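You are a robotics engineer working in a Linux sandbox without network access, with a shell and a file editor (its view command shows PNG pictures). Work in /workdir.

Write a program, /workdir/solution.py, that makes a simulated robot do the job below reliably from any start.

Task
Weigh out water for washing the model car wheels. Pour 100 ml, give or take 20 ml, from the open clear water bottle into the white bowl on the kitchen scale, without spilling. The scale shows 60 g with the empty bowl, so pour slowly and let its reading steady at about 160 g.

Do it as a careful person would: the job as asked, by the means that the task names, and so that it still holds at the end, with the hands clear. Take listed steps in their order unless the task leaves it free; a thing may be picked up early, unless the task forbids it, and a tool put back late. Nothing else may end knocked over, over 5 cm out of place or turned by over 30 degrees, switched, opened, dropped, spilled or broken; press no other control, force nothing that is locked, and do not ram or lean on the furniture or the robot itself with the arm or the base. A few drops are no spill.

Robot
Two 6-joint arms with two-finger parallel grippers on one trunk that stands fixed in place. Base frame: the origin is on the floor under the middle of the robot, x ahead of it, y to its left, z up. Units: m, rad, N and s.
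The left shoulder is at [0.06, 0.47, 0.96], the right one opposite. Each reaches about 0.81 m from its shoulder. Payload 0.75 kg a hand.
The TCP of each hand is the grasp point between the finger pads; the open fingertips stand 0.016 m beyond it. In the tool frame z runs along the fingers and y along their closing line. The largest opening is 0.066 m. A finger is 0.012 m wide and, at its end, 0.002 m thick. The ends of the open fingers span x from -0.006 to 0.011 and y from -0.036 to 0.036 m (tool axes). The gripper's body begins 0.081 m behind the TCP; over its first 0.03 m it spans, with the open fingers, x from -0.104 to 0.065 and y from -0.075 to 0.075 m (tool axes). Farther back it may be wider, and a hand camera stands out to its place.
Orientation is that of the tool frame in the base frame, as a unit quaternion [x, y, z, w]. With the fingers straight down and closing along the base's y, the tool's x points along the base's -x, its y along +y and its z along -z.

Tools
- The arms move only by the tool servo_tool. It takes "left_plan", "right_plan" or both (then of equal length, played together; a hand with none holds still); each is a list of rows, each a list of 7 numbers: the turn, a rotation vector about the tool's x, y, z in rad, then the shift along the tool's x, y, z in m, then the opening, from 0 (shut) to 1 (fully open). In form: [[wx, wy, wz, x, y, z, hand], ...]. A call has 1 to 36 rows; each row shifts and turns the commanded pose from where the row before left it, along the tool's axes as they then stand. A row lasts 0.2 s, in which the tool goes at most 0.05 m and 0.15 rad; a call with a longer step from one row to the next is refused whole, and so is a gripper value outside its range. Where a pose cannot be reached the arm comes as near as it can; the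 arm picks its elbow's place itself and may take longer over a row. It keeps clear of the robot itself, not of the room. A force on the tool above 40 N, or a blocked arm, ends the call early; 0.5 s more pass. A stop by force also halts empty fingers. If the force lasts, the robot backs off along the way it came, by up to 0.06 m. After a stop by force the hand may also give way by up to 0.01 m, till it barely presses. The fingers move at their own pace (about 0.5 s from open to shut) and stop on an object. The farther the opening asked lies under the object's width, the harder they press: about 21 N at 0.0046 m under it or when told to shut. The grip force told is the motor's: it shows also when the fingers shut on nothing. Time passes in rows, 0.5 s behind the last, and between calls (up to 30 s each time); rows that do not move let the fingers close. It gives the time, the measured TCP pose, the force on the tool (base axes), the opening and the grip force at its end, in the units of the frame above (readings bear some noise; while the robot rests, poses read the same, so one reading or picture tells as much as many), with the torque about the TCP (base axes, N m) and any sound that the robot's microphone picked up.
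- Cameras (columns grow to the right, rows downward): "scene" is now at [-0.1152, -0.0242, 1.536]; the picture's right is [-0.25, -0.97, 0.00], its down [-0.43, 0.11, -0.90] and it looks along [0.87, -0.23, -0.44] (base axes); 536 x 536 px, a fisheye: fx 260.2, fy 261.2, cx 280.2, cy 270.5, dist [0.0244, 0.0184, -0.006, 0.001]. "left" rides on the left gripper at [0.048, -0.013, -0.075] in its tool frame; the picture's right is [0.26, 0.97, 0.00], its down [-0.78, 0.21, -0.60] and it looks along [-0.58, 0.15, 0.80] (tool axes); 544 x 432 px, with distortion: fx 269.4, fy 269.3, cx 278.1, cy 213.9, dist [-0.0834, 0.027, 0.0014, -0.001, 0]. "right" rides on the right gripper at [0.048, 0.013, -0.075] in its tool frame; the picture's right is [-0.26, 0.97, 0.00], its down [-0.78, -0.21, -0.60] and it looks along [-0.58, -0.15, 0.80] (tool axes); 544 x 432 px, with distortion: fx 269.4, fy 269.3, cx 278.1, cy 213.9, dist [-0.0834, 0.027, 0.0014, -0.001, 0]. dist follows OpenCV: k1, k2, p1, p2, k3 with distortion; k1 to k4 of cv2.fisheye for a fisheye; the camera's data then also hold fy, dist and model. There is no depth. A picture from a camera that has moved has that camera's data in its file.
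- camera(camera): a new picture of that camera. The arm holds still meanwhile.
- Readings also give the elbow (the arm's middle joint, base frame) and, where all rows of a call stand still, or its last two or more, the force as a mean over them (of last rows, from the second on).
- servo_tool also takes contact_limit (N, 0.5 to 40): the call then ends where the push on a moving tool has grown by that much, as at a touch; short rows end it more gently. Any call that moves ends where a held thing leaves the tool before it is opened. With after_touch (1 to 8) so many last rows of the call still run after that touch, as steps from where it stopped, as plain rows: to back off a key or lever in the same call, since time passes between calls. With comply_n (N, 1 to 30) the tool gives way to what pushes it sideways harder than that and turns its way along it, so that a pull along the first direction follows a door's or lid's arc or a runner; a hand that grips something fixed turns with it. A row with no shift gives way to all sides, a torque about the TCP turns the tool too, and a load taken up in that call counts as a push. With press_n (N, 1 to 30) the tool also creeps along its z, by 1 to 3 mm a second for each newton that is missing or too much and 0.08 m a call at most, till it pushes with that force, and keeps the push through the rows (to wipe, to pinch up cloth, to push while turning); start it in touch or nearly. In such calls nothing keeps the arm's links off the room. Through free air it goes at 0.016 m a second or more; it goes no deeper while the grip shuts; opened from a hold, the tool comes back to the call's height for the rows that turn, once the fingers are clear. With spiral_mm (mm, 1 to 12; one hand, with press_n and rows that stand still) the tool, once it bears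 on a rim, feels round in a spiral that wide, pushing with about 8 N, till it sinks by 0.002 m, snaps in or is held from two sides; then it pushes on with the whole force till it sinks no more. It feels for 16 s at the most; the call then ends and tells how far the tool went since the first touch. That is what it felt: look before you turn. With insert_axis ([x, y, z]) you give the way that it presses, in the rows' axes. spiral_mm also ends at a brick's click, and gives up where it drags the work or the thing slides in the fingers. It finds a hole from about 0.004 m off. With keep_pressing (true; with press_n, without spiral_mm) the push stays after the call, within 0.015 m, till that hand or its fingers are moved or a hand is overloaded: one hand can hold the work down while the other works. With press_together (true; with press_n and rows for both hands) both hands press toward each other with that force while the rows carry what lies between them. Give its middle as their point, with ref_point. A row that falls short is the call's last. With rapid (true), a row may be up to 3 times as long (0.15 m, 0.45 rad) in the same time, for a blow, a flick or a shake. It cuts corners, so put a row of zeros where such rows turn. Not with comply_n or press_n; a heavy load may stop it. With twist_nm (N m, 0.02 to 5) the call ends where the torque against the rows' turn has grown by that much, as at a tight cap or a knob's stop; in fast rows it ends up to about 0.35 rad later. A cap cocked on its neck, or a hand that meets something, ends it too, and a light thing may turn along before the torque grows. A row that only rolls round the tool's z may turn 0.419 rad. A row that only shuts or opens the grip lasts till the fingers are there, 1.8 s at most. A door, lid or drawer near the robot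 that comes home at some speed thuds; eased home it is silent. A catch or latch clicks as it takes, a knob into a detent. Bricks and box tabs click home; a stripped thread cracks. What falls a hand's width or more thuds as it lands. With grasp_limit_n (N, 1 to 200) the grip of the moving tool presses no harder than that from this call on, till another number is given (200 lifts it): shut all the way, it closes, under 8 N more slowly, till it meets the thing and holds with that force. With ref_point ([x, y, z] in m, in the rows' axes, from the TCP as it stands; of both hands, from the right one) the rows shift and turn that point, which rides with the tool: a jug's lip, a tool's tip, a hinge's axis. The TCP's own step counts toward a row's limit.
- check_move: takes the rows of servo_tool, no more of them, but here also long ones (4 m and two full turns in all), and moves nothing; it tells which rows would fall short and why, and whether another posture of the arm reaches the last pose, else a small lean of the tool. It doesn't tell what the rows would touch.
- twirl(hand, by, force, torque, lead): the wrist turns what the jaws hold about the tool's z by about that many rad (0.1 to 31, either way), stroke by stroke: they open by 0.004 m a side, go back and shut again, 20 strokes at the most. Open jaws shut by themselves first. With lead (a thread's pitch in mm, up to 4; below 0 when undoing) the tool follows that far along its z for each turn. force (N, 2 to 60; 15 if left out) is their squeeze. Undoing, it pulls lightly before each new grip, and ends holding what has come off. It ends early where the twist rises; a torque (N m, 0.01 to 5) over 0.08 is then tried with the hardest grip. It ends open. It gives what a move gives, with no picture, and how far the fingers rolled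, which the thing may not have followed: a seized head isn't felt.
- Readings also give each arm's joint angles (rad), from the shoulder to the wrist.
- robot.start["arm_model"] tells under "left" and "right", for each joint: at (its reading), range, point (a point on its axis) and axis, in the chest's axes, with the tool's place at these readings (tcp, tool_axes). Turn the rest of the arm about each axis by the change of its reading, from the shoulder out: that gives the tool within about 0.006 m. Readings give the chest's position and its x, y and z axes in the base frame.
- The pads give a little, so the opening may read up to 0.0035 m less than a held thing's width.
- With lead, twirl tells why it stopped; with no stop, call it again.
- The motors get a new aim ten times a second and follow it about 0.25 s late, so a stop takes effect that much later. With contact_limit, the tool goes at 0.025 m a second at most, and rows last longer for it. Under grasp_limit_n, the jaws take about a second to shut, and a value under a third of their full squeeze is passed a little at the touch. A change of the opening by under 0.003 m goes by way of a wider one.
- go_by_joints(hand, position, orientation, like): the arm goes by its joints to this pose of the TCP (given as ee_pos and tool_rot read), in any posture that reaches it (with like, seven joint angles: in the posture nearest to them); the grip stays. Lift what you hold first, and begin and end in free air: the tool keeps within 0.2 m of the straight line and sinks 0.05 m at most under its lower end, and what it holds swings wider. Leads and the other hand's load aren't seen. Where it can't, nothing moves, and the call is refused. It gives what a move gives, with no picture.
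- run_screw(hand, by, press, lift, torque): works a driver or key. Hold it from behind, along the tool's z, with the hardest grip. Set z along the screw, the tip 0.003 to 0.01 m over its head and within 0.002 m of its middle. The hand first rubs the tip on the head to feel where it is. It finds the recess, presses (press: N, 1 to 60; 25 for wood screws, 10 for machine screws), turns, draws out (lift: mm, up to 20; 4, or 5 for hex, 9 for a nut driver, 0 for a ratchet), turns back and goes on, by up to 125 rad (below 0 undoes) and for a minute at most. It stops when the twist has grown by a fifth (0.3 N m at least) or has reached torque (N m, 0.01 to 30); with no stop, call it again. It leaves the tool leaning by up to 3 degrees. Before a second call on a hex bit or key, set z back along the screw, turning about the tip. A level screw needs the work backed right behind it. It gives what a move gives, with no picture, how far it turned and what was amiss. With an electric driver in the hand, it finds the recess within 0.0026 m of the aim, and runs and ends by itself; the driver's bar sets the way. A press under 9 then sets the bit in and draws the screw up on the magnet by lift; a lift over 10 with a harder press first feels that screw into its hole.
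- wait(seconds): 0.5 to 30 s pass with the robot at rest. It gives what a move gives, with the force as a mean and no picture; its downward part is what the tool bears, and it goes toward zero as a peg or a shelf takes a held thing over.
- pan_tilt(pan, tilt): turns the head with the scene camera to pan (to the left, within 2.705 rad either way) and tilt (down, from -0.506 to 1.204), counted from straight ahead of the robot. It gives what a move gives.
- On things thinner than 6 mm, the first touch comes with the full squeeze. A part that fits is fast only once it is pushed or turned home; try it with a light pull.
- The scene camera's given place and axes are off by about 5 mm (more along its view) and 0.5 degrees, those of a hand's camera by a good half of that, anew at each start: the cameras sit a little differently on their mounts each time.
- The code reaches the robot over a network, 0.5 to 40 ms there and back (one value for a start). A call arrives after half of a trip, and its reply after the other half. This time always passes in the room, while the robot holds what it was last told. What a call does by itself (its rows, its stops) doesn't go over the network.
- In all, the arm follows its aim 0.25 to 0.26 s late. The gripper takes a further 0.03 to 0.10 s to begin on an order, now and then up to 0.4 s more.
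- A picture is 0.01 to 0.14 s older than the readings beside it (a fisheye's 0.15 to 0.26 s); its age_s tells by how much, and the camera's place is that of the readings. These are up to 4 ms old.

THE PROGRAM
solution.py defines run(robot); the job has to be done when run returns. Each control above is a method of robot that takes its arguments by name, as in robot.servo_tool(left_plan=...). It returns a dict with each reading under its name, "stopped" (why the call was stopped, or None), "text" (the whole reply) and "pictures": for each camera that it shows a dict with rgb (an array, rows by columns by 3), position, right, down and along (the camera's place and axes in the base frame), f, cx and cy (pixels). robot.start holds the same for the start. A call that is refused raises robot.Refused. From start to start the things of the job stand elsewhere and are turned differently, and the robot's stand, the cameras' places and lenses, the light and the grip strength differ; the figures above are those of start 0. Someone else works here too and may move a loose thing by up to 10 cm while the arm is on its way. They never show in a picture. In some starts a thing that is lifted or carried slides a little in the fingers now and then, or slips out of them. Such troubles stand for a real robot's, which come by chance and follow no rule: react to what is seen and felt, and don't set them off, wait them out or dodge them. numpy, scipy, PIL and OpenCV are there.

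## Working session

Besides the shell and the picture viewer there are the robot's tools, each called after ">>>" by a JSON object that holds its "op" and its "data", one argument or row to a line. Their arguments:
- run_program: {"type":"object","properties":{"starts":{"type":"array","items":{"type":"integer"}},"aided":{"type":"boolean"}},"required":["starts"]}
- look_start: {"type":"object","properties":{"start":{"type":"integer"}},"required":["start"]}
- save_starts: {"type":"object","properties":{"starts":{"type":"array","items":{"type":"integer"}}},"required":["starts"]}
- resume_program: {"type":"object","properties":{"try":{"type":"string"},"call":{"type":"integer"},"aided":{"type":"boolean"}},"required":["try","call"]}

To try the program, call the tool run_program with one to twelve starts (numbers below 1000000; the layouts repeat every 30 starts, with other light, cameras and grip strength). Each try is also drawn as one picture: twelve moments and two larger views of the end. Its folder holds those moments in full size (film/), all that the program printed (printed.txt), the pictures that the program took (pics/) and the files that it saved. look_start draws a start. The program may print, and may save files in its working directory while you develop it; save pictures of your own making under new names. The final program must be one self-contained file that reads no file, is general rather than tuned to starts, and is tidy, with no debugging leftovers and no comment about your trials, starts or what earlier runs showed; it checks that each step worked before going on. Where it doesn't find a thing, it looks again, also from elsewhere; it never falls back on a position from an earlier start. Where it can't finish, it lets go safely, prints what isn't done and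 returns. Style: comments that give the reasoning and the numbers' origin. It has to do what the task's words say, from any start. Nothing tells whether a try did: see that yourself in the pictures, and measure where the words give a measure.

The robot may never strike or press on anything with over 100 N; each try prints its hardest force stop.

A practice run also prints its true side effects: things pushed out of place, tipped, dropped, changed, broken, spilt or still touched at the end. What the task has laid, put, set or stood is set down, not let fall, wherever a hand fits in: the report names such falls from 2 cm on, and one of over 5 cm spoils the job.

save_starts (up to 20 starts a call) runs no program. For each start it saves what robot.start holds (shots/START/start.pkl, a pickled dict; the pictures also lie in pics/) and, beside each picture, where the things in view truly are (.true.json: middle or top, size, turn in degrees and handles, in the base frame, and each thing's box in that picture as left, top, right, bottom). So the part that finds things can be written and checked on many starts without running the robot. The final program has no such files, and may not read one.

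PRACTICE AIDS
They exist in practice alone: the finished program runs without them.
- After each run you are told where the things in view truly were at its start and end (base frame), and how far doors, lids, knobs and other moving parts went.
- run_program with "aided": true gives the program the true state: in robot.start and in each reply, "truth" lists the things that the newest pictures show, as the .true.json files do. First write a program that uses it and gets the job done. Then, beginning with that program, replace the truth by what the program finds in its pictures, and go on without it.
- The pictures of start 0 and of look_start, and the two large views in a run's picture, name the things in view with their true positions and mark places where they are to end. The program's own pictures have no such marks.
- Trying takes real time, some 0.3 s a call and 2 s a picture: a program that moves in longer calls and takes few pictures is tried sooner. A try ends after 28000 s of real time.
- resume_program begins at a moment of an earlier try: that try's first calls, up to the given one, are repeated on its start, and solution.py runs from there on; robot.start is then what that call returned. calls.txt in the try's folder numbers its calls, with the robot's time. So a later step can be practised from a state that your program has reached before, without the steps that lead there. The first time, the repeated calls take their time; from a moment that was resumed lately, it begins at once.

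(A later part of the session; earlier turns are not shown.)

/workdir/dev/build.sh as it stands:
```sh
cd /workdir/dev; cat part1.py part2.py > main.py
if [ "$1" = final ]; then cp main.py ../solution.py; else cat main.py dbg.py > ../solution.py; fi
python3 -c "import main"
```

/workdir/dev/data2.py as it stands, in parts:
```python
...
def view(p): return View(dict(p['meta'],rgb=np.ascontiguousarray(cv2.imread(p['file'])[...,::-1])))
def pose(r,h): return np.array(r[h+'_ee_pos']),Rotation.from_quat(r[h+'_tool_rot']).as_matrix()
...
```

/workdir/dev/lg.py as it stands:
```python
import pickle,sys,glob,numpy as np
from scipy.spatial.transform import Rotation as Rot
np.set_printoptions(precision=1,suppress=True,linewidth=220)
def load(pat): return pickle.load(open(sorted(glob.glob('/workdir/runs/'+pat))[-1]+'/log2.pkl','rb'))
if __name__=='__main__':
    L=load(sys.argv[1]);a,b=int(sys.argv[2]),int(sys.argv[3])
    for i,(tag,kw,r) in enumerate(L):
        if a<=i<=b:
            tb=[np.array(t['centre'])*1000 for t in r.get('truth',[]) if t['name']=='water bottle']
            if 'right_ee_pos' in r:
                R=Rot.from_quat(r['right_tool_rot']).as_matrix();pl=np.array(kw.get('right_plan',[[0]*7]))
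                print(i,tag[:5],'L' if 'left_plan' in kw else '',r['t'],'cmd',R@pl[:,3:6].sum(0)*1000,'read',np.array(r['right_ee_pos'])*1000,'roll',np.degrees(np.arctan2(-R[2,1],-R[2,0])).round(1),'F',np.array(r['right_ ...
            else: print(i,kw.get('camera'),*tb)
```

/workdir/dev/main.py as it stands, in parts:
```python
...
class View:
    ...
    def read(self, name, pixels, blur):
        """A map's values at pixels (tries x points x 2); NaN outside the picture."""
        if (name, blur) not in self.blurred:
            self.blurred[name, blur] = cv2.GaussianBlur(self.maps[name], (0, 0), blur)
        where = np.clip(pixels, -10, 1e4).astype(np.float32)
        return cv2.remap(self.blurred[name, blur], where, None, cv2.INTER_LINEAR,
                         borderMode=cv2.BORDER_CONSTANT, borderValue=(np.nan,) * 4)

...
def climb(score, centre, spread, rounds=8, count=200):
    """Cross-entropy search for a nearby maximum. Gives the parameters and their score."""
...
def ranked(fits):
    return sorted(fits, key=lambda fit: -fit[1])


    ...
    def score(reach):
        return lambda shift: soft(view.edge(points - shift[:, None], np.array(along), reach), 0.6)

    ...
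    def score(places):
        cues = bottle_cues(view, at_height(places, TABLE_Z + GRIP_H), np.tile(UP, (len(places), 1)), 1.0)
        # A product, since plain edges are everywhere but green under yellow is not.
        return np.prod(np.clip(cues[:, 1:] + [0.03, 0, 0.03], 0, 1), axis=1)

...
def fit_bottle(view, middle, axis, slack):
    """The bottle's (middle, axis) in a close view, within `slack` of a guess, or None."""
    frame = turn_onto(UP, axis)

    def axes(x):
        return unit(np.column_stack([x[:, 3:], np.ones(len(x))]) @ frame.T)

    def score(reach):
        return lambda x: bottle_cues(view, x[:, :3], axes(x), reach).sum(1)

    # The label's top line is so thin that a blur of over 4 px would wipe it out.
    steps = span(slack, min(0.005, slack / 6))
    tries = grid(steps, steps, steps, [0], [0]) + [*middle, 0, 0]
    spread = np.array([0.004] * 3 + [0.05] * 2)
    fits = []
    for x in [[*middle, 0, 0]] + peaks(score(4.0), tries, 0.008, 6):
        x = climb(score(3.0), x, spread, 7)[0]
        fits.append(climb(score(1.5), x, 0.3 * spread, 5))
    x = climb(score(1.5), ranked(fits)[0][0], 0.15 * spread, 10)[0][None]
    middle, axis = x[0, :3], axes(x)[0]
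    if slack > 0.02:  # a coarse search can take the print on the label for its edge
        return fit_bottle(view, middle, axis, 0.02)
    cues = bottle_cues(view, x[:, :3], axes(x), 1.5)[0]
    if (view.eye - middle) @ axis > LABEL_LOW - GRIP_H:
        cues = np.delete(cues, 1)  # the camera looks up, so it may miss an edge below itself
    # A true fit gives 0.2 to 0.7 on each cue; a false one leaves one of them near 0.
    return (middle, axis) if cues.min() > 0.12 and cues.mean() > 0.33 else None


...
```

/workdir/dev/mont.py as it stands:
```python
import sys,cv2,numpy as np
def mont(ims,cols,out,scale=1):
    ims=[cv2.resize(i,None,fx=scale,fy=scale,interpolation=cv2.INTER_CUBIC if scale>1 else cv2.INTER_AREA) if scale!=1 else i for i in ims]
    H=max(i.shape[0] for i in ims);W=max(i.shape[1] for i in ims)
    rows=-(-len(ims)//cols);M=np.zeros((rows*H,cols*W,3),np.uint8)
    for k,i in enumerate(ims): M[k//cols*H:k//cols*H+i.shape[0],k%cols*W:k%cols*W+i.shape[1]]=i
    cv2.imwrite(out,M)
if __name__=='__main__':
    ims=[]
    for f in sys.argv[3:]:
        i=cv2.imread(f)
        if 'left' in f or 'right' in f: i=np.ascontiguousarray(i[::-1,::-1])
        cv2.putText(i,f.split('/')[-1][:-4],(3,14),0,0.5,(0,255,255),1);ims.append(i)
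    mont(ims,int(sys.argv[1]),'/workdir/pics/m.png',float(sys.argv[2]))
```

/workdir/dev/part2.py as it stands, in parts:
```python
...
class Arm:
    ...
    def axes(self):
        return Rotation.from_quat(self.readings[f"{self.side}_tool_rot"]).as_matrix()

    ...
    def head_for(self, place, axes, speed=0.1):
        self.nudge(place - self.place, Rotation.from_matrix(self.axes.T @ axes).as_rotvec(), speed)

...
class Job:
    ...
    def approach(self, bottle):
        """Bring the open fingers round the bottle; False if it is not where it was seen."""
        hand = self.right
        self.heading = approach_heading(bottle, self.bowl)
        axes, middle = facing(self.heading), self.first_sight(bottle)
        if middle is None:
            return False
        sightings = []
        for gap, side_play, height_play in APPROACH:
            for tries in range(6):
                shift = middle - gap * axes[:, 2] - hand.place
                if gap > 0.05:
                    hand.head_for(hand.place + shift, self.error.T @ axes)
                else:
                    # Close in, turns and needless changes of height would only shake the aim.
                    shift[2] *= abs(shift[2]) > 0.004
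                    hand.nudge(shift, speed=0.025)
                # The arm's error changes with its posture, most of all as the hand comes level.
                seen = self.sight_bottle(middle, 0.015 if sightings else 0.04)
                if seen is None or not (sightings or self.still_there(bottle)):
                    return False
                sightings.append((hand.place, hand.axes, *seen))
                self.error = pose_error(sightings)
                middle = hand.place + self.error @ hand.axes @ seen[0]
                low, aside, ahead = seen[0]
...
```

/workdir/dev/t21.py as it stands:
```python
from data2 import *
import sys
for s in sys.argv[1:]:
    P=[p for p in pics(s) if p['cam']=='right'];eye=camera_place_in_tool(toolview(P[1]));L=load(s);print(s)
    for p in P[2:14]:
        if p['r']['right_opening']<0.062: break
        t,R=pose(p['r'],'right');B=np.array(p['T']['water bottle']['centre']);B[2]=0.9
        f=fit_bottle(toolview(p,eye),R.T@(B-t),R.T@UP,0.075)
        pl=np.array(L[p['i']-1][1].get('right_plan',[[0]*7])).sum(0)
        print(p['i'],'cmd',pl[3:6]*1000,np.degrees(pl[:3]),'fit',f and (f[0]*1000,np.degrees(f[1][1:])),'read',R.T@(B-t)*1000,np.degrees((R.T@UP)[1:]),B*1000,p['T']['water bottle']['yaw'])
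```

```bash
cd /workdir/dev; python3 - <<'E'
s=open('part1.py').read()
def rep(a,b):
    global s
    assert s.count(a)==1,a
    s=s.replace(a,b)
rep('''    if slack > 0.02:  # a coarse search can take the print on the label for its edge
        return fit_bottle(view, middle, axis, 0.02)
''','')
rep('''    x = climb(score(1.5), ranked(fits)[0][0], 0.15 * spread, 10)[0][None]
''','''    # Print on the label can pass for the edge of a smaller one, so try nearer and farther.
    x = ranked(fits)[0][0]
    for far in (0.88, 0.94, 1.06, 1.12):
        fits.append(climb(score(1.5), [*(view.eye + far * (x[:3] - view.eye)), *x[3:]], 0.7 * spread, 10))
    x = climb(score(1.5), ranked(fits)[0][0], 0.15 * spread, 10)[0][None]
''')
open('part1.py','w').write(s)
E
sh build.sh; python3 t21.py '010*start202' | cut -c1-150 | head -4; python3 -m pyflakes main.py
```

```text
010*start202
10 cmd [7.8 0.1 2.4] [-0.2  0.8  0.1] fit (array([ 30.3, -65.8, 169. ]), array([-4.9,  1. ])) read [ 16.5  -3.8 175.4] [0.1 0.3] [ 623. -169.  900.] -
13 cmd [ 20.2 -68.1  59.6] [0.2 0.7 4.7] fit (array([ -4.6,   2.9, 113.9]), array([-1.3, -0.2])) read [ -3.7  61.1 114.5] [ 4.9 -0.7] [ 623. -169.  90
15 cmd [-3.2 17.7 52.6] [ 6.3 -0.2  0.6] fit (array([-0.6,  7.3, 59.9]), array([-1.6,  0.2])) read [-0.6 57.1 57. ] [ 5.4 -1. ] [ 623. -169.  900.] -7
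python3.13: No module named pyflakes
```

>>> {"op": "run_program", "data": {
  "starts": [231,232],
  "aided": true
}}

```text
start 231: the program ran to its end; ended at 131 s after 186 calls; force stops 0; side effects: none; picture: runs/011_start231/film.png
truly, at the start (base frame, m): water bottle middle [0.666, -0.082, 0.906], turned -29.0 degrees; wash bowl middle [0.549, 0.011, 0.849], turned -135.0 degrees; kitchen scale tare button middle [0.514, -0.101, 0.819], slid to -0.0 (shut 0.0, open 0.002); kitchen scale middle [0.536, -0.001, 0.809], turned -45.0 degrees
truly, at the end (base frame, m): water bottle middle [0.667, -0.082, 0.906], turned -27.0 degrees; wash bowl middle [0.549, 0.011, 0.849], turned -135.0 degrees; kitchen scale tare button middle [0.514, -0.101, 0.819], slid to -0.0 (shut 0.0, open 0.002); soldering iron cord middle [0.699, -0.246, 0.808]; soldering station heat dial middle [0.755, -0.15, 0.887], turned to 0.0 degrees (shut 0.0, open 270.0); kitchen scale middle [0.536, -0.001, 0.809], turned -45.0 degrees; soldering station middle [0.791, -0.157, 0.84], turned -45.0 degrees; soldering iron middle [0.832, -0.193, 0.834], turned -45.0 degrees
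truly, parts that move: kitchen scale tare button slides from 0 (shut) to 2 (open) mm: -0 at the start, -0 to -0 on the way, -0 at the end; soldering station heat dial turns from 0 (shut) to 270 (open) degrees: 0 at the start, 0 to 0 on the way, 0 at the end
By the scale, 99 ml are in the bowl, as asked.

start 232: the program ran to its end; ended at 123 s after 180 calls; force stops 0; side effects: none; picture: runs/011_start232/film.png
truly, at the start (base frame, m): water bottle middle [0.623, -0.169, 0.906], turned -78.0 degrees; wash bowl middle [0.584, 0.047, 0.849], turned -135.0 degrees; kitchen scale middle [0.571, 0.034, 0.809], turned -45.0 degrees
truly, at the end (base frame, m): water bottle middle [0.622, -0.171, 0.906], turned -78.0 degrees; wash bowl middle [0.584, 0.047, 0.849], turned -135.0 degrees; kitchen scale tare button middle [0.549, -0.066, 0.819], slid to -0.0 (shut 0.0, open 0.002); soldering iron cord middle [0.735, -0.21, 0.808]; kitchen scale middle [0.571, 0.034, 0.809], turned -45.0 degrees; soldering station heat dial middle [0.791, -0.114, 0.887], turned to 0.0 degrees (shut 0.0, open 270.0)
truly, parts that move: soldering station heat dial turns from 0 (shut) to 270 (open) degrees: 0 at the start, 0 to 0 on the way, 0 at the end; kitchen scale tare button slides from 0 (shut) to 2 (open) mm: -0 at the start, -0 to -0 on the way, -0 at the end; top sideboard drawer slides from 0 (shut) to 308 (open) mm: 0 at the start, 0 to 0 on the way, 0 at the end
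By the scale, 102 ml are in the bowl, as asked.
```

```bash
cd /workdir; cat runs/011_start231/debug.txt runs/011_start232/debug.txt | cut -c1-700
```

```text
  5 t=  6.8 get_ready [ 0.7  0.8 -0.1]
  7 t=  6.8 find_things ('scene', 0.0) [674.5 -88.2 900. ] true [666. -82. 906.] -29.0 bowl [557.2   8.8 879. ]
 10 t= 12.2 sight_bottle [-21.7  24.8 171.5] [  3.  -13.5] [666. -82. 906.] -29.0
 13 t= 15.4 sight_bottle [ -3.8   0.1 114.9] [ 0.5 -1.7] [666. -82. 906.] -29.0
 16 t= 17.7 sight_bottle [ 1.8 -2.4 59.6] [0.3 0.9] [666. -82. 906.] -29.0
 18 t= 20.1 sight_bottle [ 1.5 -2.5 34. ] [0.4 0.9] [666. -82. 906.] -29.0
 20 t= 21.4 sight_bottle [ 1.1  1.4 33.7] [0.3 0.9] [666. -82. 906.] -29.0
 22 t= 23.1 sight_bottle [ 0.9  2.2 23.4] [0.4 0.6] [666. -82. 906.] -29.0
 24 t= 24.3 sight_bottle [ 1.2  2.3 22.1] [0.4 0.6] [666. -82. 906.] -29.0
 26 t= 25.5 sight_bottle [ 1.   2.3 22.1] [0.5 0.5] [666. -82. 906.] -29.0
 28 t= 26.7 sight_bottle [ 0.9  1.3 22. ] [0.6 0.5] [666. -82. 906.] -29.0
 30 t= 27.9 sight_bottle [-0.1  0.8 22.4] [0.7 0.4] [666. -82. 906.] -29.0
 32 t= 29.5 sight_bottle [ 1.3  1.2 14.9] [0.7 0.7] [666. -82. 906.] -29.0
 34 t= 30.8 sight_bottle [ 0.8  0.5 12.4] [0.6 0.6] [666. -82. 906.] -29.0
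 36 t= 32.5 sight_bottle [ 0.3  0.3 -0.8] [0.6 0.6] [666. -82. 906.] -29.0
 38 t= 34.4 take_bottle True heading 36.0 err [ 3.6  1.7 -2.6] offset [-12.8  15.   -3.6] held [-0.2 -0.3 -0.7] true [666. -82. 906.] -28.0
 42 t= 38.6 see_rim [-10.4  -6.6   1.7] [-2.1  2.1  0. ]
 44 t= 39.9 see_rim [-4.5 -6.3  2.6] [-0.9  1.8  0. ]
 48 t= 42.0 weigh 60
 54 t= 46.6 carry [-0.4 -0.4 -0.7] [ 0.6 -1.6] open 0.0581 mid [673.5 -86.8 932.3] true [665. -80. 939.] F [ 20.1  13.8 -12.9]
 62 t= 52.7 carry [-0.2 -0.3 -0.8] [ 0.5 -1.4] open 0.0581 mid [ 610.7 -115.1  935.8] true [ 602. -110.  941.] F [ 17.1  12.  -14. ]
 65 t= 57.7 mouth_miss 68.0 [-5.7  0.6] true miss [ 2.6  2.6 -0.3]
 66 t= 57.7 mouth_miss 68.0 [-3.8 -0.4] true miss [ 2.6  2.6 -0.3]
154 t= 97.3 pour_a_while -0.3:60 -0.3:60 67.5:60 70.4:60 73.2:60 76.4:60 77.1:60 78.1:60 78.5:60 79.5:60 79.8:60 80.6:60 81.6:60 81.9:60 83.0:60 83.3:60 83.9:60 85.0:60 85.7:63 85.7:73 85.7:79 85.7:83 85.7:86 86.1:89 86.7:93 87.1:98 87.1:104 87.1:109 87.1:113 87.0:116 87.2:118 87.9:121 88.2:125 88.4:130 88.4:135 88.4:139 88.4:142 88.4:144 89.0:145 89.0:149 89.0:152 89.0:155 88.9:157 88.9:157 89.6:158 89.6:162 | ring 45 of 45 [-7.1 -1.3] [-0.2  2. ]
157 t= 99.3 weigh 159
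161 t=101.7 carry [-0.1 -0.1 -1. ] [ 0.5 -1.6] open 0.0582 mid [ 609.9 -114.   934.9] true [ 600. -105.  937.] F [-13.3  -9.4   4.5]
171 t=112.8 carry [-0.2 -0.4 -1. ] [ 0.3 -1.6] open 0.0582 mid [674.5 -88.1 934.7] true [666. -81. 941.] F [-20.  -11.8   3.4]
175 t=115.7 carry [ 0.  -0.2 -1.1] [ 0.4 -1.3] open 0.0582 mid [676.1 -88.7 899.8] true [668. -82. 907.] F [-17.4 -10.1   5.4]
179 t=121.7 let_go [667. -82. 906.] -27.0
186 t=130.9 find_things ('scene', 0.0) [674.9 -87.4 900. ] true [667. -82. 906.] -27.0 bowl [559.5  10.  879. ]
  5 t=  6.7 get_ready [ 2.1  0.6 -2.4]
  7 t=  6.7 find_things ('scene', 0.0) [ 625.1 -172.7  900. ] true [ 623. -169.  906.] -78.0 bowl [586.5  44.  879. ]
 10 t= 11.3 sight_bottle [-21.5 -60.8 172.9] [ -5.9 -15.5] [ 623. -169.  906.] -78.0
 13 t= 14.5 sight_bottle [ -3.3   5.2 115.8] [0.1 0.1] [ 623. -169.  906.] -78.0
 16 t= 16.7 sight_bottle [-1.7  9.4 63. ] [-0.9  1. ] [ 623. -169.  906.] -78.0
 18 t= 18.4 sight_bottle [-11.7   2.4  56.4] [-0.6 -1.3] [ 623. -169.  906.] -78.0
 20 t= 19.7 sight_bottle [-4.   0.2 58.1] [-0.3 -0.5] [ 623. -169.  906.] -78.0
 22 t= 21.7 sight_bottle [16.1 -0.8 36.4] [-0.4  1.1] [ 623. -169.  906.] -78.0
 24 t= 23.5 sight_bottle [-0.9 -1.1 33.2] [-0.6  0.7] [ 623. -169.  906.] -78.0
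 26 t= 25.1 sight_bottle [-0.4 -1.7 22.1] [-0.5  1.3] [ 623. -169.  906.] -78.0
 28 t= 26.2 sight_bottle [-0.5 -0.4 21.9] [-0.6  1.2] [ 623. -169.  906.] -78.0
 30 t= 27.6 sight_bottle [-0.4 -0.5 12.9] [-0.7  1.3] [ 623. -169.  906.] -78.0
 32 t= 29.2 sight_bottle [-1.9 -0.8  0.3] [-1.   1.4] [ 623. -169.  906.] -78.0
 34 t= 31.0 take_bottle True heading 28.0 err [-5.9 -3.9  7.6] offset [ 16.5 -33.8  -3.1] held [-2.9 -0.2  1.4] true [ 623. -168.  907.] -77.0
 38 t= 35.0 see_rim [-3.4  0.2  3.3] [1.7 2.6 0. ]
 41 t= 36.9 see_rim [-1.4  1.4  4.1] [3.3 1.9 0. ]
 45 t= 38.9 weigh 60
 51 t= 43.1 carry [-2.7 -0.1  1.2] [-0.2  0.2] open 0.0584 mid [ 625.6 -173.4  934.1] true [ 624. -170.  941.] F [ 14.7   7.2 -13.2]
 61 t= 50.7 carry [-2.7 -0.1  1.3] [-0.3  0.2] open 0.0584 mid [629.  -84.1 935.4] true [630. -85. 947.] F [-15.6 -13.3   3.6]
 64 t= 55.8 mouth_miss 68.0 [ 0.3 -0.7] true miss [ 2.9 -5.   6. ]
 65 t= 55.8 mouth_miss 68.0 [-1.7  0.1] true miss [ 2.9 -5.   6. ]
151 t= 93.2 pour_a_while 0.2:60 0.2:60 67.6:60 70.4:60 73.5:60 76.3:60 77.5:60 78.1:60 78.9:60 79.5:60 80.3:60 80.6:60 81.6:60 82.5:60 82.7:60 83.7:60 84.5:60 85.0:64 85.4:73 85.4:79 85.5:83 85.5:86 85.7:89 86.0:93 86.5:98 86.5:103 86.5:107 86.5:110 86.9:113 87.4:118 87.4:123 87.4:127 87.4:130 87.8:132 87.8:137 88.2:140 88.2:144 88.2:148 88.2:151 88.2:154 88.2:155 88.2:156 88.7:156 89.3:159 89.3:164 | ring 44 of 44 [-1.7 -3.8] [6.6 0.1]
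154 t= 95.1 weigh 162
166 t=106.9 carry [-2.9 -0.3  1.4] [-0.3 -0. ] open 0.0583 mid [ 625.1 -170.7  934.7] true [ 624. -167.  941.] F [ 14.6   9.5 -11.2]
170 t=110.3 carry [-2.7 -0.1  1.3] [-0.2  0.2] open 0.0583 mid [ 624.1 -174.8  900.1] true [ 623. -171.  907.] F [-12.3  -6.5   8. ]
174 t=116.1 let_go [ 622. -171.  906.] -78.0
180 t=123.2 find_things ('scene', 0.0) [ 621.6 -174.6  900. ] true [ 622. -171.  906.] -78.0 bowl [585.7  44.8 879. ]
```

```bash
cd /workdir/dev; cat > t29.py <<'E'
from data2 import *
import sys
L=load(sys.argv[1]);prev=None
for i,(tag,kw,r) in enumerate(L):
    if 'right_ee_pos' not in r: continue
    t,R=pose(r,'right');q=np.array(r['right_joint angles'])
    if prev is not None and int(sys.argv[2])<=i<=int(sys.argv[3]):
        pl=np.array(kw.get('right_plan',[[0]*7])).sum(0)
        print(i,'cmd',pl[3:6]*1000,np.degrees(pl[:3]),'did',(t-prev[0])@prev[1]*1000,np.degrees(Rotation.from_matrix(prev[1].T@R).as_rotvec()),'dq',np.degrees(q-prev[2]),np.array(r['right_contact_force'])@R)
    prev=t,R,q
E
python3 t29.py '011*231' 11 37;python3 t29.py '011*232' 11 33
```

```text
12 cmd [ 6.9 26.6 63.7] [  0.5 -13.7  -3. ] did [ 3.4 24.6 64.4] [  0.6 -12.9  -2.9] dq [  4.8  15.8   0.  -13.4   8.8 -14.7  -8.4] [ -7.2  -0.4 -13. ]
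15 cmd [-1.8  0.  54.9] [-0.  -1.7 -0.5] did [-3.9 -0.3 56.1] [-0.1 -2.2 -0.5] dq [  0.3   7.3   0.  -15.5  -0.1   5.9   0. ] [ -6.4  -0.5 -18. ]
17 cmd [ 0.3 -4.8 25.4] [0. 0. 0.] did [-0.  -1.  25.1] [-0.1 -0.  -0.3] dq [ 0.   3.4  0.  -7.7 -0.4  4.2  0.4] [ -6.6   2.  -18.1]
19 cmd [ 0.3 -3.9 -0.1] [0. 0. 0.] did [ 0.5 -4.3  0.1] [0. 0. 0.] dq [-0.5  0.1  0.  -0.1 -0.8  0.1  0.4] [ -6.8   1.6 -18.7]
21 cmd [ 0.  -0.1 10.8] [0. 0. 0.] did [-0.  -1.2 10.7] [ 0.2 -0.1 -0. ] dq [ 0.   1.6  0.  -3.6 -0.1  2.   0.2] [ -6.8   1.3 -19. ]
23 cmd [-0.1  1.1  0.5] [0. 0. 0.] did [-0.3 -0.1  1.2] [-0.   0.1  0. ] dq [ 0.   0.1  0.  -0.3  0.   0.2  0. ] [ -6.8   0.6 -20.5]
25 cmd [-0.1  1.3 -0.8] [0. 0. 0.] did [0.1 0.1 0.2] [0.1 0.1 0.1] dq [ 0.1  0.   0.  -0.1  0.2  0.   0. ] [ -6.1  -1.2 -13.6]
27 cmd [-0.1  1.2 -0.8] [0. 0. 0.] did [ 0.   1.3 -0.1] [ 0.  -0.   0.2] dq [ 0.1  0.1  0.   0.   0.3  0.  -0.1] [-4.  -1.   3.5]
29 cmd [-0.   0.2 -0.9] [0. 0. 0.] did [ 0.9  0.2 -0.2] [0.  0.1 0. ] dq [0.  0.  0.  0.1 0.  0.  0. ] [-2.1 -2.1  8.8]
31 cmd [ 0.  -0.3 10.4] [0. 0. 0.] did [-1.4 -0.3  7.7] [ 0.1 -0.1 -0.1] dq [ 0.1  1.   0.  -2.5  0.   1.4  0. ] [ -7.2  -0.3 -20.3]
33 cmd [-0.   0.4  3. ] [0. 0. 0.] did [0.6 0.5 2.4] [-0.   0.1  0. ] dq [ 0.   0.4  0.  -0.9  0.   0.5  0. ] [ -5.7  -0.5 -21.3]
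35 cmd [ 0.  -0.1 12.4] [0. 0. 0.] did [ 0.4 -0.3 13.3] [-0.   0.  -0.2] dq [ 0.1  2.3  0.  -4.9  0.   2.6  0.1] [ -7.2   0.4 -22.6]
37 cmd [0. 0. 0.] [0. 0. 0.] did [-0.3  0.3  0.4] [-0.3 -0.1 -0. ] dq [ 0.   0.1  0.  -0.2 -0.5  0.1  0.3] [ -7.9  -0.3 -17.1]
12 cmd [  7.4 -62.3  64.5] [ -0.2 -15.8   6. ] did [  2.6 -62.4  66.8] [ -0.1 -15.4   6.2] dq [-10.4  20.    0.  -15.1 -10.4 -20.6   9.9] [-7.6  4.6 -8.7]
15 cmd [-2.9  5.3 55.8] [-0.1  0.1 -0.1] did [-1.9  3.2 52.9] [-0.1 -0.4 -0.2] dq [  1.8   4.2   0.  -11.9   1.4   7.4   0.4] [ -5.6   0.2 -13. ]
17 cmd [-0.6 17.1  0.7] [7.  0.7 0.5] did [11.5 14.7  2.7] [6.7 2.  0.4] dq [ 5.9  0.1  0.  -0.2 14.3  2.9 -6.6] [ 8.1 -2.2  7.8]
19 cmd [-9.9  4.  -4.1] [ 0.9 -1.3  0.3] did [-6.4  4.1 -2.4] [ 1.2 -0.8  0.3] dq [ 1.1 -0.9  0.   0.6  2.7 -0.3 -1. ] [ 9.1 -1.  13.5]
21 cmd [-0.3  3.4 23.9] [0. 0. 0.] did [-18.8   5.6  21.2] [-0.2 -1.7  0.3] dq [ 0.2  0.1  0.  -5.   0.6  3.1 -0.7] [ -6.5  -1.9 -13.1]
23 cmd [15.2 -2.1  2.8] [0. 0. 0.] did [16.6 -1.1  3.3] [ 0.   0.5 -0.3] dq [ 0.1  2.8  0.  -1.4 -0.1 -0.9  0. ] [ -7.9  -0.3 -12. ]
25 cmd [-0.   0.3 10.2] [0. 0. 0.] did [-0.7  2.  11. ] [-0.1 -0.4  0.2] dq [ 0.   1.2  0.  -2.8  0.   1.2  0. ] [ -6.1  -0.7 -13.8]
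27 cmd [-0.2 -1.7 -0.7] [0. 0. 0.] did [-0.1 -1.4  0.3] [-0.1  0.  -0.1] dq [-0.2  0.1  0.  -0.1 -0.2  0.1  0. ] [-2.7  2.6 -2.1]
29 cmd [0.1 1.  9.8] [0. 0. 0.] did [0.  1.2 9. ] [-0.1 -0.1  0.1] dq [ 0.   0.9  0.  -2.4  0.   1.4  0. ] [ -6.6  -0.3 -14.9]
31 cmd [ 0.2  1.3 12.8] [0. 0. 0.] did [ 1.2  1.5 12.3] [0.  0.2 0. ] dq [ 0.   1.6  0.  -3.3  0.1  1.8 -0.3] [ -6.1  -1.  -15.3]
33 cmd [0. 0. 0.] [0. 0. 0.] did [-0.2 -0.6  1. ] [ 0.1 -0.   0.1] dq [-0.1  0.   0.  -0.3  0.   0.3  0.1] [ -5.2   0.9 -13.3]
```

```bash
cd /workdir/dev; ls ../runs/011_start231/pics | head -40 | tr '\n' ' '; python3 mont.py 2 1 $(ls ../runs/011_start231/pics/*left.png | sed -n '3p;7p') $(ls ../runs/011_start232/pics/*left.png | sed -n '7p;50p')
```

```text
000_left.json 000_left.png 000_right.json 000_right.png 000_scene.json 000_scene.png 006_right.json 006_right.png 008_scene.json 008_scene.png 011_right.json 011_right.png 012_scene.json 012_scene.png 014_right.json 014_right.png 015_scene.json 015_scene.png 017_right.json 017_right.png 019_right.json 019_right.png 022_right.json 022_right.png 024_right.json 024_right.png 026_right.json 026_right.png 028_right.json 028_right.png 031_right.json 031_right.png 033_right.json 033_right.png 035_right.json 035_right.png 037_right.json 037_right.png 040_right.json 040_right.png 
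```

View /workdir/pics/m.png

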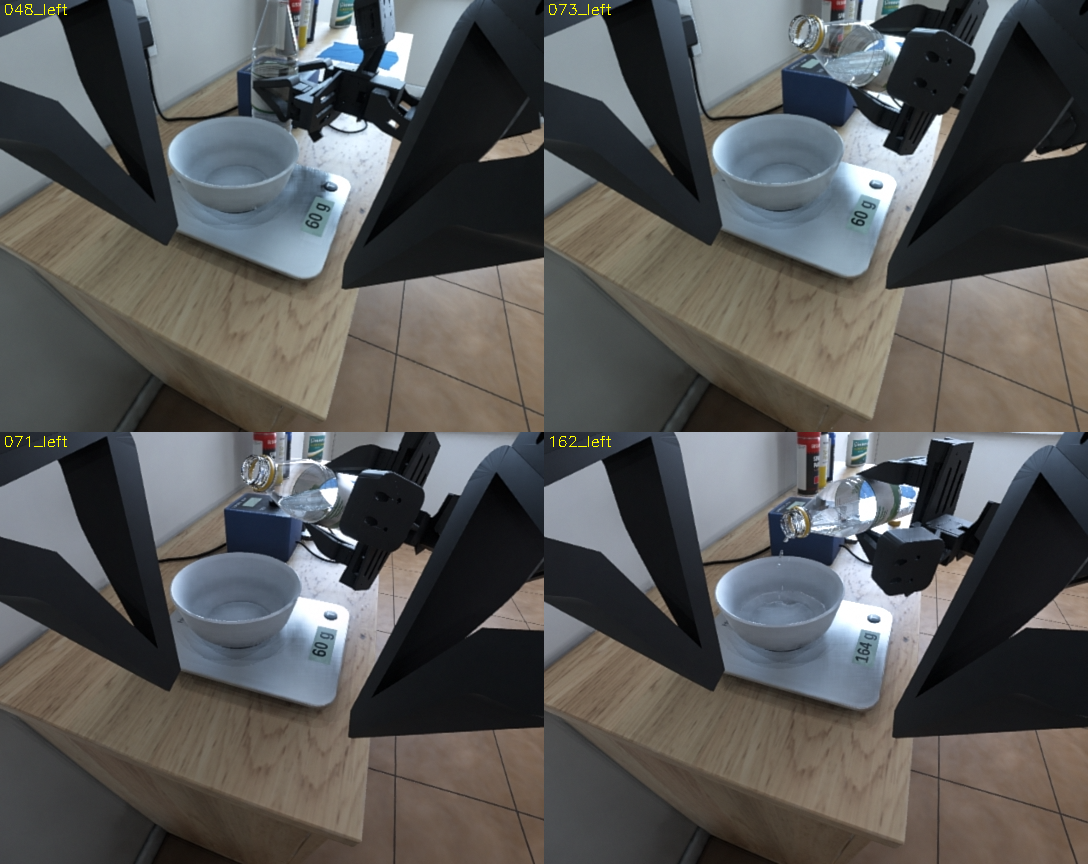

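```bash
cd /workdir/dev; python3 - <<'E'
s=open('part2.py').read()
def rep(a,b):
    global s
    assert s.count(a)==1,a
    s=s.replace(a,b)
rep('''            for tries in range(6):
                shift = middle - gap * axes[:, 2] - hand.place
                if gap > 0.05:
                    hand.head_for(hand.place + shift, self.error.T @ axes)
                else:
                    # Close in, turns and needless changes of height would only shake the aim.
                    shift[2] *= abs(shift[2]) > 0.004
''','''            for tries in range(8):
                if gap > 0.05:
                    hand.head_for(middle - gap * axes[:, 2], self.error.T @ axes)
                else:
                    # Close in, turns and needless changes of height would only shake the aim.
                    shift = middle - gap * (self.error @ hand.axes)[:, 2] - hand.place
                    shift[2] *= abs(shift[2]) > 0.004
''')
open('part2.py','w').write(s)
E
sh build.sh
```

```text
(no output)
```

>>> {"op": "run_program", "data": {
  "starts": [251,249,254,252,241,269],
  "aided": true
}}

```text
start 251: the program ran to its end; ended at 159 s after 209 calls; force stops 0; side effects: none; picture: runs/012_start251/film.png
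truly, at the start (base frame, m): water bottle middle [0.666, -0.069, 0.906], turned 113.0 degrees; wash bowl middle [0.584, 0.047, 0.849], turned -135.0 degrees; kitchen scale tare button middle [0.549, -0.066, 0.819], slid to -0.0 (shut 0.0, open 0.002); kitchen scale middle [0.571, 0.034, 0.809], turned -45.0 degrees
truly, at the end (base frame, m): water bottle middle [0.666, -0.069, 0.906], turned 110.0 degrees; wash bowl middle [0.584, 0.047, 0.849], turned -135.0 degrees; kitchen scale tare button middle [0.549, -0.066, 0.819], slid to -0.0 (shut 0.0, open 0.002); soldering iron cord middle [0.735, -0.21, 0.808]; kitchen scale middle [0.571, 0.034, 0.809], turned -45.0 degrees; soldering station heat dial middle [0.791, -0.115, 0.887], turned to 0.0 degrees (shut 0.0, open 270.0)
truly, parts that move: kitchen scale tare button slides from 0 (shut) to 2 (open) mm: -0 at the start, -0 to -0 on the way, -0 at the end; soldering station heat dial turns from 0 (shut) to 270 (open) degrees: 0 at the start, 0 to 0 on the way, 0 at the end
By the scale, 98 ml are in the bowl, as asked.

start 249: the program ran to its end; ended at 175 s after 267 calls; force stops 0; side effects: none; picture: runs/012_start249/film.png
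truly, at the start (base frame, m): water bottle middle [0.667, -0.091, 0.906], turned 43.0 degrees; wash bowl middle [0.584, 0.047, 0.849], turned -135.0 degrees; kitchen scale tare button middle [0.549, -0.066, 0.819], slid to -0.0 (shut 0.0, open 0.002); kitchen scale middle [0.571, 0.034, 0.809], turned -45.0 degrees
truly, at the end (base frame, m): water bottle middle [0.671, -0.09, 0.906], turned 46.0 degrees; wash bowl middle [0.584, 0.047, 0.849], turned -135.0 degrees; kitchen scale tare button middle [0.549, -0.066, 0.819], slid to -0.0 (shut 0.0, open 0.002); soldering iron cord middle [0.735, -0.21, 0.808]; kitchen scale middle [0.571, 0.034, 0.809], turned -45.0 degrees; soldering station heat dial middle [0.791, -0.114, 0.887], turned to 0.0 degrees (shut 0.0, open 270.0)
truly, parts that move: kitchen scale tare button slides from 0 (shut) to 2 (open) mm: -0 at the start, -0 to -0 on the way, -0 at the end; soldering station heat dial turns from 0 (shut) to 270 (open) degrees: 0 at the start, 0 to 0 on the way, 0 at the end
Not done: the pouring was broken off again and again.
By the scale, 0 ml are in the bowl, which is not as asked.

start 254: the program ran to its end; ended at 126 s after 175 calls; force stops 0; side effects: none; picture: runs/012_start254/film.png
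truly, at the start (base frame, m): water bottle middle [0.602, -0.119, 0.906], turned -45.0 degrees; wash bowl middle [0.549, 0.011, 0.849], turned -135.0 degrees; kitchen scale middle [0.536, -0.001, 0.809], turned -45.0 degrees
truly, at the end (base frame, m): water bottle middle [0.599, -0.119, 0.906], turned -38.0 degrees; wash bowl middle [0.549, 0.011, 0.849], turned -135.0 degrees; kitchen scale tare button middle [0.514, -0.101, 0.819], slid to -0.0 (shut 0.0, open 0.002); soldering iron cord middle [0.699, -0.246, 0.808]; soldering station heat dial middle [0.755, -0.15, 0.887], turned to 0.0 degrees (shut 0.0, open 270.0); kitchen scale middle [0.536, -0.001, 0.809], turned -45.0 degrees; soldering station middle [0.791, -0.157, 0.84], turned -45.0 degrees
truly, parts that move: soldering station heat dial turns from 0 (shut) to 270 (open) degrees: 0 at the start, 0 to 0 on the way, 0 at the end; kitchen scale tare button slides from 0 (shut) to 2 (open) mm: -0 at the start, -0 to -0 on the way, -0 at the end
By the scale, 100 ml are in the bowl, as asked.

start 252: the program ran to its end; ended at 206 s after 255 calls; force stops 0; side effects: none; picture: runs/012_start252/film.png
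truly, at the start (base frame, m): water bottle middle [0.614, -0.13, 0.906], turned 118.0 degrees; wash bowl middle [0.549, 0.011, 0.849], turned -135.0 degrees; kitchen scale middle [0.536, -0.001, 0.809], turned -45.0 degrees; soldering iron cord middle [0.699, -0.246, 0.808]
truly, at the end (base frame, m): water bottle middle [0.615, -0.132, 0.906], turned 118.0 degrees; wash bowl middle [0.549, 0.011, 0.849], turned -135.0 degrees; kitchen scale tare button middle [0.514, -0.101, 0.819], slid to -0.0 (shut 0.0, open 0.002); soldering iron cord middle [0.699, -0.246, 0.808]; soldering station heat dial middle [0.755, -0.15, 0.887], turned to 0.0 degrees (shut 0.0, open 270.0); kitchen scale middle [0.536, -0.001, 0.809], turned -45.0 degrees; soldering station middle [0.791, -0.157, 0.84], turned -45.0 degrees
truly, parts that move: soldering station heat dial turns from 0 (shut) to 270 (open) degrees: 0 at the start, 0 to 0 on the way, 0 at the end; kitchen scale tare button slides from 0 (shut) to 2 (open) mm: -0 at the start, -0 to -0 on the way, -0 at the end
By the scale, 95 ml are in the bowl, as asked.

start 241: the program ran to its end; ended at 164 s after 221 calls; force stops 0; side effects: none; picture: runs/012_start241/film.png
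truly, at the start (base frame, m): water bottle middle [0.646, -0.097, 0.906], turned 133.0 degrees; wash bowl middle [0.584, 0.047, 0.849], turned -135.0 degrees; kitchen scale tare button middle [0.549, -0.066, 0.819], slid to -0.0 (shut 0.0, open 0.002); kitchen scale middle [0.571, 0.034, 0.809], turned -45.0 degrees
truly, at the end (base frame, m): water bottle middle [0.645, -0.098, 0.906], turned 136.0 degrees; wash bowl middle [0.584, 0.047, 0.849], turned -135.0 degrees; kitchen scale tare button middle [0.549, -0.066, 0.819], slid to -0.0 (shut 0.0, open 0.002); soldering iron cord middle [0.735, -0.21, 0.808]; kitchen scale middle [0.571, 0.034, 0.809], turned -45.0 degrees; soldering station heat dial middle [0.791, -0.114, 0.887], turned to 0.0 degrees (shut 0.0, open 270.0); lid middle [0.849, -0.353, 0.806], turned -135.0 degrees
truly, parts that move: kitchen scale tare button slides from 0 (shut) to 2 (open) mm: -0 at the start, -0 to -0 on the way, -0 at the end; soldering station heat dial turns from 0 (shut) to 270 (open) degrees: 0 at the start, 0 to 0 on the way, 0 at the end
By the scale, 97 ml are in the bowl, as asked.

start 269: the program ran to its end; ended at 72 s after 74 calls; force stops 0; side effects: water tipped; spilled 118 ml or g; something was spilt; picture: runs/012_start269/film.png
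truly, at the start (base frame, m): water bottle middle [0.648, -0.101, 0.906], turned -19.0 degrees; wash bowl middle [0.584, 0.047, 0.849], turned -135.0 degrees; kitchen scale tare button middle [0.549, -0.066, 0.819], slid to -0.0 (shut 0.0, open 0.002); kitchen scale middle [0.571, 0.034, 0.809], turned -45.0 degrees
truly, at the end (base frame, m): wash bowl middle [0.584, 0.047, 0.849], turned -135.0 degrees; kitchen scale tare button middle [0.549, -0.066, 0.819], slid to -0.0 (shut 0.0, open 0.002); soldering iron cord middle [0.735, -0.21, 0.808]; kitchen scale middle [0.571, 0.034, 0.809], turned -45.0 degrees; soldering station heat dial middle [0.791, -0.114, 0.887], turned to 0.0 degrees (shut 0.0, open 270.0)
truly, parts that move: kitchen scale tare button slides from 0 (shut) to 2 (open) mm: -0 at the start, -0 to -0 on the way, -0 at the end; soldering station heat dial turns from 0 (shut) to 270 (open) degrees: 0 at the start, 0 to 0 on the way, 0 at the end; top sideboard drawer slides from 0 (shut) to 308 (open) mm: 0 at the start, 0 to 0 on the way, 0 at the end
Not done: the bowl and an upright bottle are not to be seen.
By the scale, 0 ml are in the bowl, which is not as asked.
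```

```bash
cd /workdir; for s in 269 249; do echo == $s; cat runs/012_start$s/debug.txt | cut -c1-330; done
```

```text
== 269
  5 t=  6.8 get_ready [-0.3 -3.7  1.7]
  7 t=  6.8 find_things ('scene', 0.0) [ 643.2 -107.9  900. ] true [ 648. -101.  906.] -19.0 bowl [580.6  36.4 879. ]
 10 t= 12.2 sight_bottle [-26.4  28.6 194.1] [  5.2 -14. ] [ 648. -101.  906.] -19.0
 13 t= 15.5 sight_bottle [ -4.6  -3.1 114.8] [ 0.2 -1.1] [ 648. -101.  906.] -19.0
 16 t= 17.8 sight_bottle [ 0.5 -8.  60.9] [0.6 0.8] [ 648. -101.  906.] -19.0
 18 t= 19.2 sight_bottle [-5.  -0.3 56.7] [ 0.2 -0. ] [ 648. -101.  906.] -19.0
 20 t= 21.3 sight_bottle [ 5.1 -0.3 34.9] [0.6 0. ] [ 648. -101.  906.] -19.0
 22 t= 23.0 sight_bottle [ 1.7 -0.9 26. ] [0.3 0.6] [ 652. -100.  907.] -26.0
 24 t= 24.4 sight_bottle [ 0.3 -1.1 24.1] [0.3 0.6] [653. -99. 907.] -29.0
 26 t= 25.6 sight_bottle [ 0.2 -1.2 23. ] [0.2 0.6] [653. -99. 907.] -29.0
 28 t= 26.9 sight_bottle [-0.2 -1.3 22.7] [0.1 0.3] [653. -99. 907.] -30.0
 30 t= 28.1 sight_bottle [-0.2 -1.3 22.5] [-0.1  0.4] [653. -99. 907.] -30.0
 32 t= 29.5 sight_bottle [-0.8 -1.4 22.8] [-0.8  0.4] [ 655. -100.  907.] -30.0
 34 t= 30.8 sight_bottle [-0.9 -1.3 22.9] [-1.8  0.9] [ 656. -101.  907.] -30.0
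 36 t= 32.5 sight_bottle [-1.3 -2.3 20.3] [-4.2  4. ] [ 664. -102.  908.] -33.0
 38 t= 34.0 sight_bottle [-1.4 -2.7 15.6] [-6.7  5.3] [ 669. -103.  909.] -35.0
 40 t= 35.4 sight_bottle [-1.5 -3.1 13.5] [-8.5  6.3] [ 672. -105.  909.] -36.0
 42 t= 36.7 sight_bottle [-1.4 -3.4 13.3] [-10.    6.7] [ 675. -107.  909.] -36.0
 44 t= 38.0 sight_bottle [-1.5 -3.8 13.3] [-11.4   6.9] [ 677. -109.  909.] -37.0
 46 t= 39.3 sight_bottle [-1.4 -3.7 13.3] [-11.8   7.4] [ 678. -110.  909.] -37.0
 48 t= 40.7 sight_bottle [-1.2 -3.7 13.3] [-12.2   7.4] [ 680. -112.  909.] -37.0
 50 t= 42.0 sight_bottle [-1.1 -3.7 13.3] [-12.4   7.7] [ 683. -115.  909.] -37.0
MOVED 51 water bottle [0.683, -0.115, 0.909] [0.647, -0.136, 0.908]
MOVED 52 water bottle [0.647, -0.136, 0.908] [0.569, -0.166, 0.884]
 52 t= 46.0 take_bottle False heading 32.0 err [  3.1  -2.5 -16. ] offset [0. 0. 0.] held None true [ 569. -166.  884.] -37.0
MOVED 53 water bottle [0.569, -0.166, 0.884] [2.236, -1.708, 0.032]
SOUND 53 ['heard: thud']
 72 t= 68.3 find_things Trouble('the bowl and an upright bottle are not to be seen')
== 249
  5 t=  6.8 get_ready [ 2.2  0.3 -3.7]
  7 t=  6.8 find_things ('scene', 0.0) [661.4 -96.3 900. ] true [667. -91. 906.] 43.0 bowl [584.2  44.3 879. ]
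 10 t= 12.4 sight_bottle [-37.6  11.8 180.9] [  0.4 -15.7] [667. -91. 906.] 43.0
 13 t= 15.6 sight_bottle [ -3.1   1.  110.2] [-0.1 -0.8] [667. -91. 906.] 43.0
 16 t= 17.9 sight_bottle [ 1.9 -2.3 59.4] [-0.   0.2] [667. -91. 906.] 43.0
 18 t= 20.2 sight_bottle [ 1.1 -3.2 35.5] [0.  0.4] [667. -91. 906.] 43.0
 20 t= 21.5 sight_bottle [ 0.9  0.1 33.8] [-0.   0.2] [667. -91. 906.] 43.0
 22 t= 23.4 sight_bottle [ 1.3 -0.3 22. ] [-0.   0.4] [667. -91. 906.] 43.0
 24 t= 25.1 sight_bottle [ 0.5 -0.3 11.8] [-0.2  0.5] [667. -91. 906.] 43.0
 26 t= 26.8 sight_bottle [ 0.3 -0.4  0.3] [-0.4  0.5] [667. -91. 906.] 43.0
 28 t= 28.9 take_bottle True heading 32.0 err [-0.3  0.9 -1. ] offset [-1.5 11.6  2.9] held [-0.1  0.3  0.9] true [667. -91. 907.] 44.0
 32 t= 33.2 see_rim [ 26.6  -9.1 -30. ] [3. 5. 0.]
 35 t= 35.7 see_rim [ 49.9 -20.4 -29.5] [0.6 2.8 0. ]
 39 t= 38.0 weigh 60
 45 t= 42.6 carry [0.  0.4 0.9] [ 0.3 -1.5] open 0.0582 mid [662.4 -97.3 932.8] true [668. -92. 939.] F [ 17.9  11.  -12.2]
 49 t= 45.8 carry [0.1 0.3 0.9] [ 0.2 -1.5] open 0.0582 mid [633.5 -82.7 935.6] true [639. -77. 941.] F [ 20.4  15.9 -14. ]
 52 t= 51.0 mouth_miss 67.0 None true miss [ 2.4 -1.8  0.4]
 53 t= 51.0 mouth_miss 67.0 None true miss [ 2.4 -1.8  0.4]
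 55 t= 53.0 pour_a_while 0.1:60 0.0:60 67.0:None | ring 1 of 2 [nan nan] [nan nan]
 58 t= 55.0 weigh 60
 61 t= 55.8 mouth_miss 68.0 [23.9 10.9] true miss [ 1.9 -1.9 -0.1]
 63 t= 57.6 carry [-0.   0.3  0.9] [ 0.2 -1.6] open 0.0584 mid [637.3 -82.8 933.1] true [622. -81. 936.] F [ 18.1  14.3 -13.6]
 64 t= 57.6 mouth_miss 68.0 [-38.8  19.2] true miss [-17.4 -10.9   0.6]
 72 t= 64.5 carry [0.  0.4 0.9] [ 0.2 -1.6] open 0.0584 mid [636.1 -82.2 938.3] true [651. -96. 941.] F [-3.  -1.2  4. ]
 73 t= 64.5 mouth_miss 69.0 None true miss [ 13.7 -25.5   0.3]
 74 t= 64.5 mouth_miss 69.0 None true miss [ 13.7 -25.5   0.3]
 84 t= 70.2 pour_a_while 68.1:60 68.1:60 68.5:60 70.9:60 74.2:60 77.2:60 77.6:60 | ring 6 of 8 [-38.8   4.3] [23.9 19.2]
 87 t= 72.2 weigh 60
 90 t= 73.0 mouth_miss 68.0 [15.7 -5.3] true miss [ 14.5 -25.4   0.4]
 91 t= 73.0 mouth_miss 68.0 None true miss [ 14.5 -25.4   0.4]
101 t= 78.5 pour_a_while 68.8:60 68.7:60 68.1:60 70.5:60 73.3:60 76.5:60 77.2:60 | ring 5 of 6 [-32.9  -5.3] [15.7 17.2]
104 t= 80.5 weigh 60
107 t= 81.2 mouth_miss 68.0 [3.2 0.2] true miss [ 13.7 -25.6   0.3]
108 t= 81.2 mouth_miss 68.0 [1.7 0.7] true miss [ 13.7 -25.6   0.3]
114 t= 84.9 pour_a_while 68.6:60 68.5:60 68.2:60 70.7:60 73.6:60 | ring 4 of 4 [-31.7   0.2] [ 3.2 16.3]
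117 t= 86.9 weigh 60
121 t= 88.9 carry [3.7 0.2 0.2] [-0.  -2.3] open 0.0584 mid [634.1 -83.4 930.5] true [649. -97. 933.] F [-10.6  -7.8   0.6]
122 t= 88.9 mouth_miss 68.0 [13.9 -6.9] true miss [ 13.8 -25.3   0.1]
123 t= 88.9 mouth_miss 68.0 [14.9 -7.3] true miss [ 13.8 -25.3   0.1]
127 t= 91.3 pour_a_while 68.8:60 68.7:60 68.0:60 70.4:60 | ring 3 of 3 [-30.6  -7.3] [14.9 16.2]
130 t= 93.2 weigh 60
133 t= 94.0 mouth_miss 68.0 [-18.5  11. ] true miss [ 14.5 -25.4  -0.3]
137 t= 96.7 carry [ 7.1  0.2 -0.1] [-0.2 -2.6] open 0.0584 mid [637.3 -84.  932.9] true [ 667. -106.  936.] F [-19.5 -11.8   2.8]
138 t= 96.7 mouth_miss 68.0 [ 39.1 -17.8] true miss [ 28.7 -33.6   0.7]
144 t=101.5 carry [ 7.2  0.2 -0.1] [-0.2 -2.6] open 0.0584 mid [634.4 -79.7 932.2] true [633. -88. 935.] F [ 17.3  14.7 -12.6]
145 t=101.5 mouth_miss 68.0 [-32.1  14.4] true miss [ -2.4 -19.9   0.4]
151 t=105.8 carry [ 7.1  0.2 -0.1] [-0.2 -2.6] open 0.0584 mid [638.6 -79.6 934. ] true [663. -99. 937.] F [-13.8  -8.8   1.7]
152 t=105.8 mouth_miss 68.0 None true miss [ 23.4 -31.    0.6]
153 t=105.8 mouth_miss 68.0 None true miss [ 23.4 -31.    0.6]
181 t=118.8 pour_a_while 68.4:60 68.2:60 68.2:60 70.7:60 74.3:60 77.1:60 77.7:60 78.3:60 79.3:60 80.2:60 80.8:60 81.4:60 82.0:60 82.6:60 83.4:60 84.1:60 | ring 16 of 18 [-32.1 -17.8] [39.1 14.4]
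184 t=120.6 weigh 60
187 t=121.4 mouth_miss 68.0 [10.4 -3.8] true miss [ 23.4 -31.4   0.8]
188 t=121.4 mouth_miss 68.0 [ 6.8 -1.8] true miss [ 23.4 -31.4   0.8]
212 t=132.7 pour_a_while 68.5:60 68.5:60 67.9:60 70.4:60 73.5:60 76.7:60 77.0:60 77.9:60 78.6:60 79.1:60 79.9:60 80.7:60 81.3:60 82.0:60 | ring 13 of 13 [-29.3  -3.8] [10.4 13.4]
215 t=134.5 weigh 60
218 t=135.4 mouth_miss 68.0 [-10.2   6.8] true miss [ 23.6 -30.8   0. ]
219 t=135.4 mouth_miss 68.0 [-8.3  5.5] true miss [ 23.6 -30.8   0. ]
241 t=145.7 pour_a_while 68.9:60 68.8:60 67.9:60 70.2:60 73.3:60 76.2:60 76.7:60 77.8:60 78.4:60 79.3:60 80.0:60 80.8:60 81.2:60 | ring 12 of 12 [-28.3   5.5] [-8.3 12.6]
246 t=148.9 carry [ 7.2  0.3 -0.1] [-0.2 -2.6] open 0.0584 mid [633.6 -90.1 940.8] true [ 658. -110.  944.] F [ 19.   14.9 -13.4]
254 t=158.3 carry [ 7.1  0.2 -0.1] [-0.3 -2.6] open 0.0585 mid [641.7 -67.  935. ] true [668. -91. 942.] F [-11.5  -6.5   2.1]
    256 hold  [ 7.1  0.2 -0.1] -> [12.5  0.1 -0.1] [-0.1 -3.9] open 0.0584 tilt 0.0 true [668. -91. 916.]
258 t=161.0 carry [12.5  0.1 -0. ] [-0.1 -3.9] open 0.0584 mid [641.9 -67.3 900.7] true [668. -92. 908.] F [-11.3  -8.2   4.2]
262 t=166.9 let_go [671. -90. 906.] 46.0
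```

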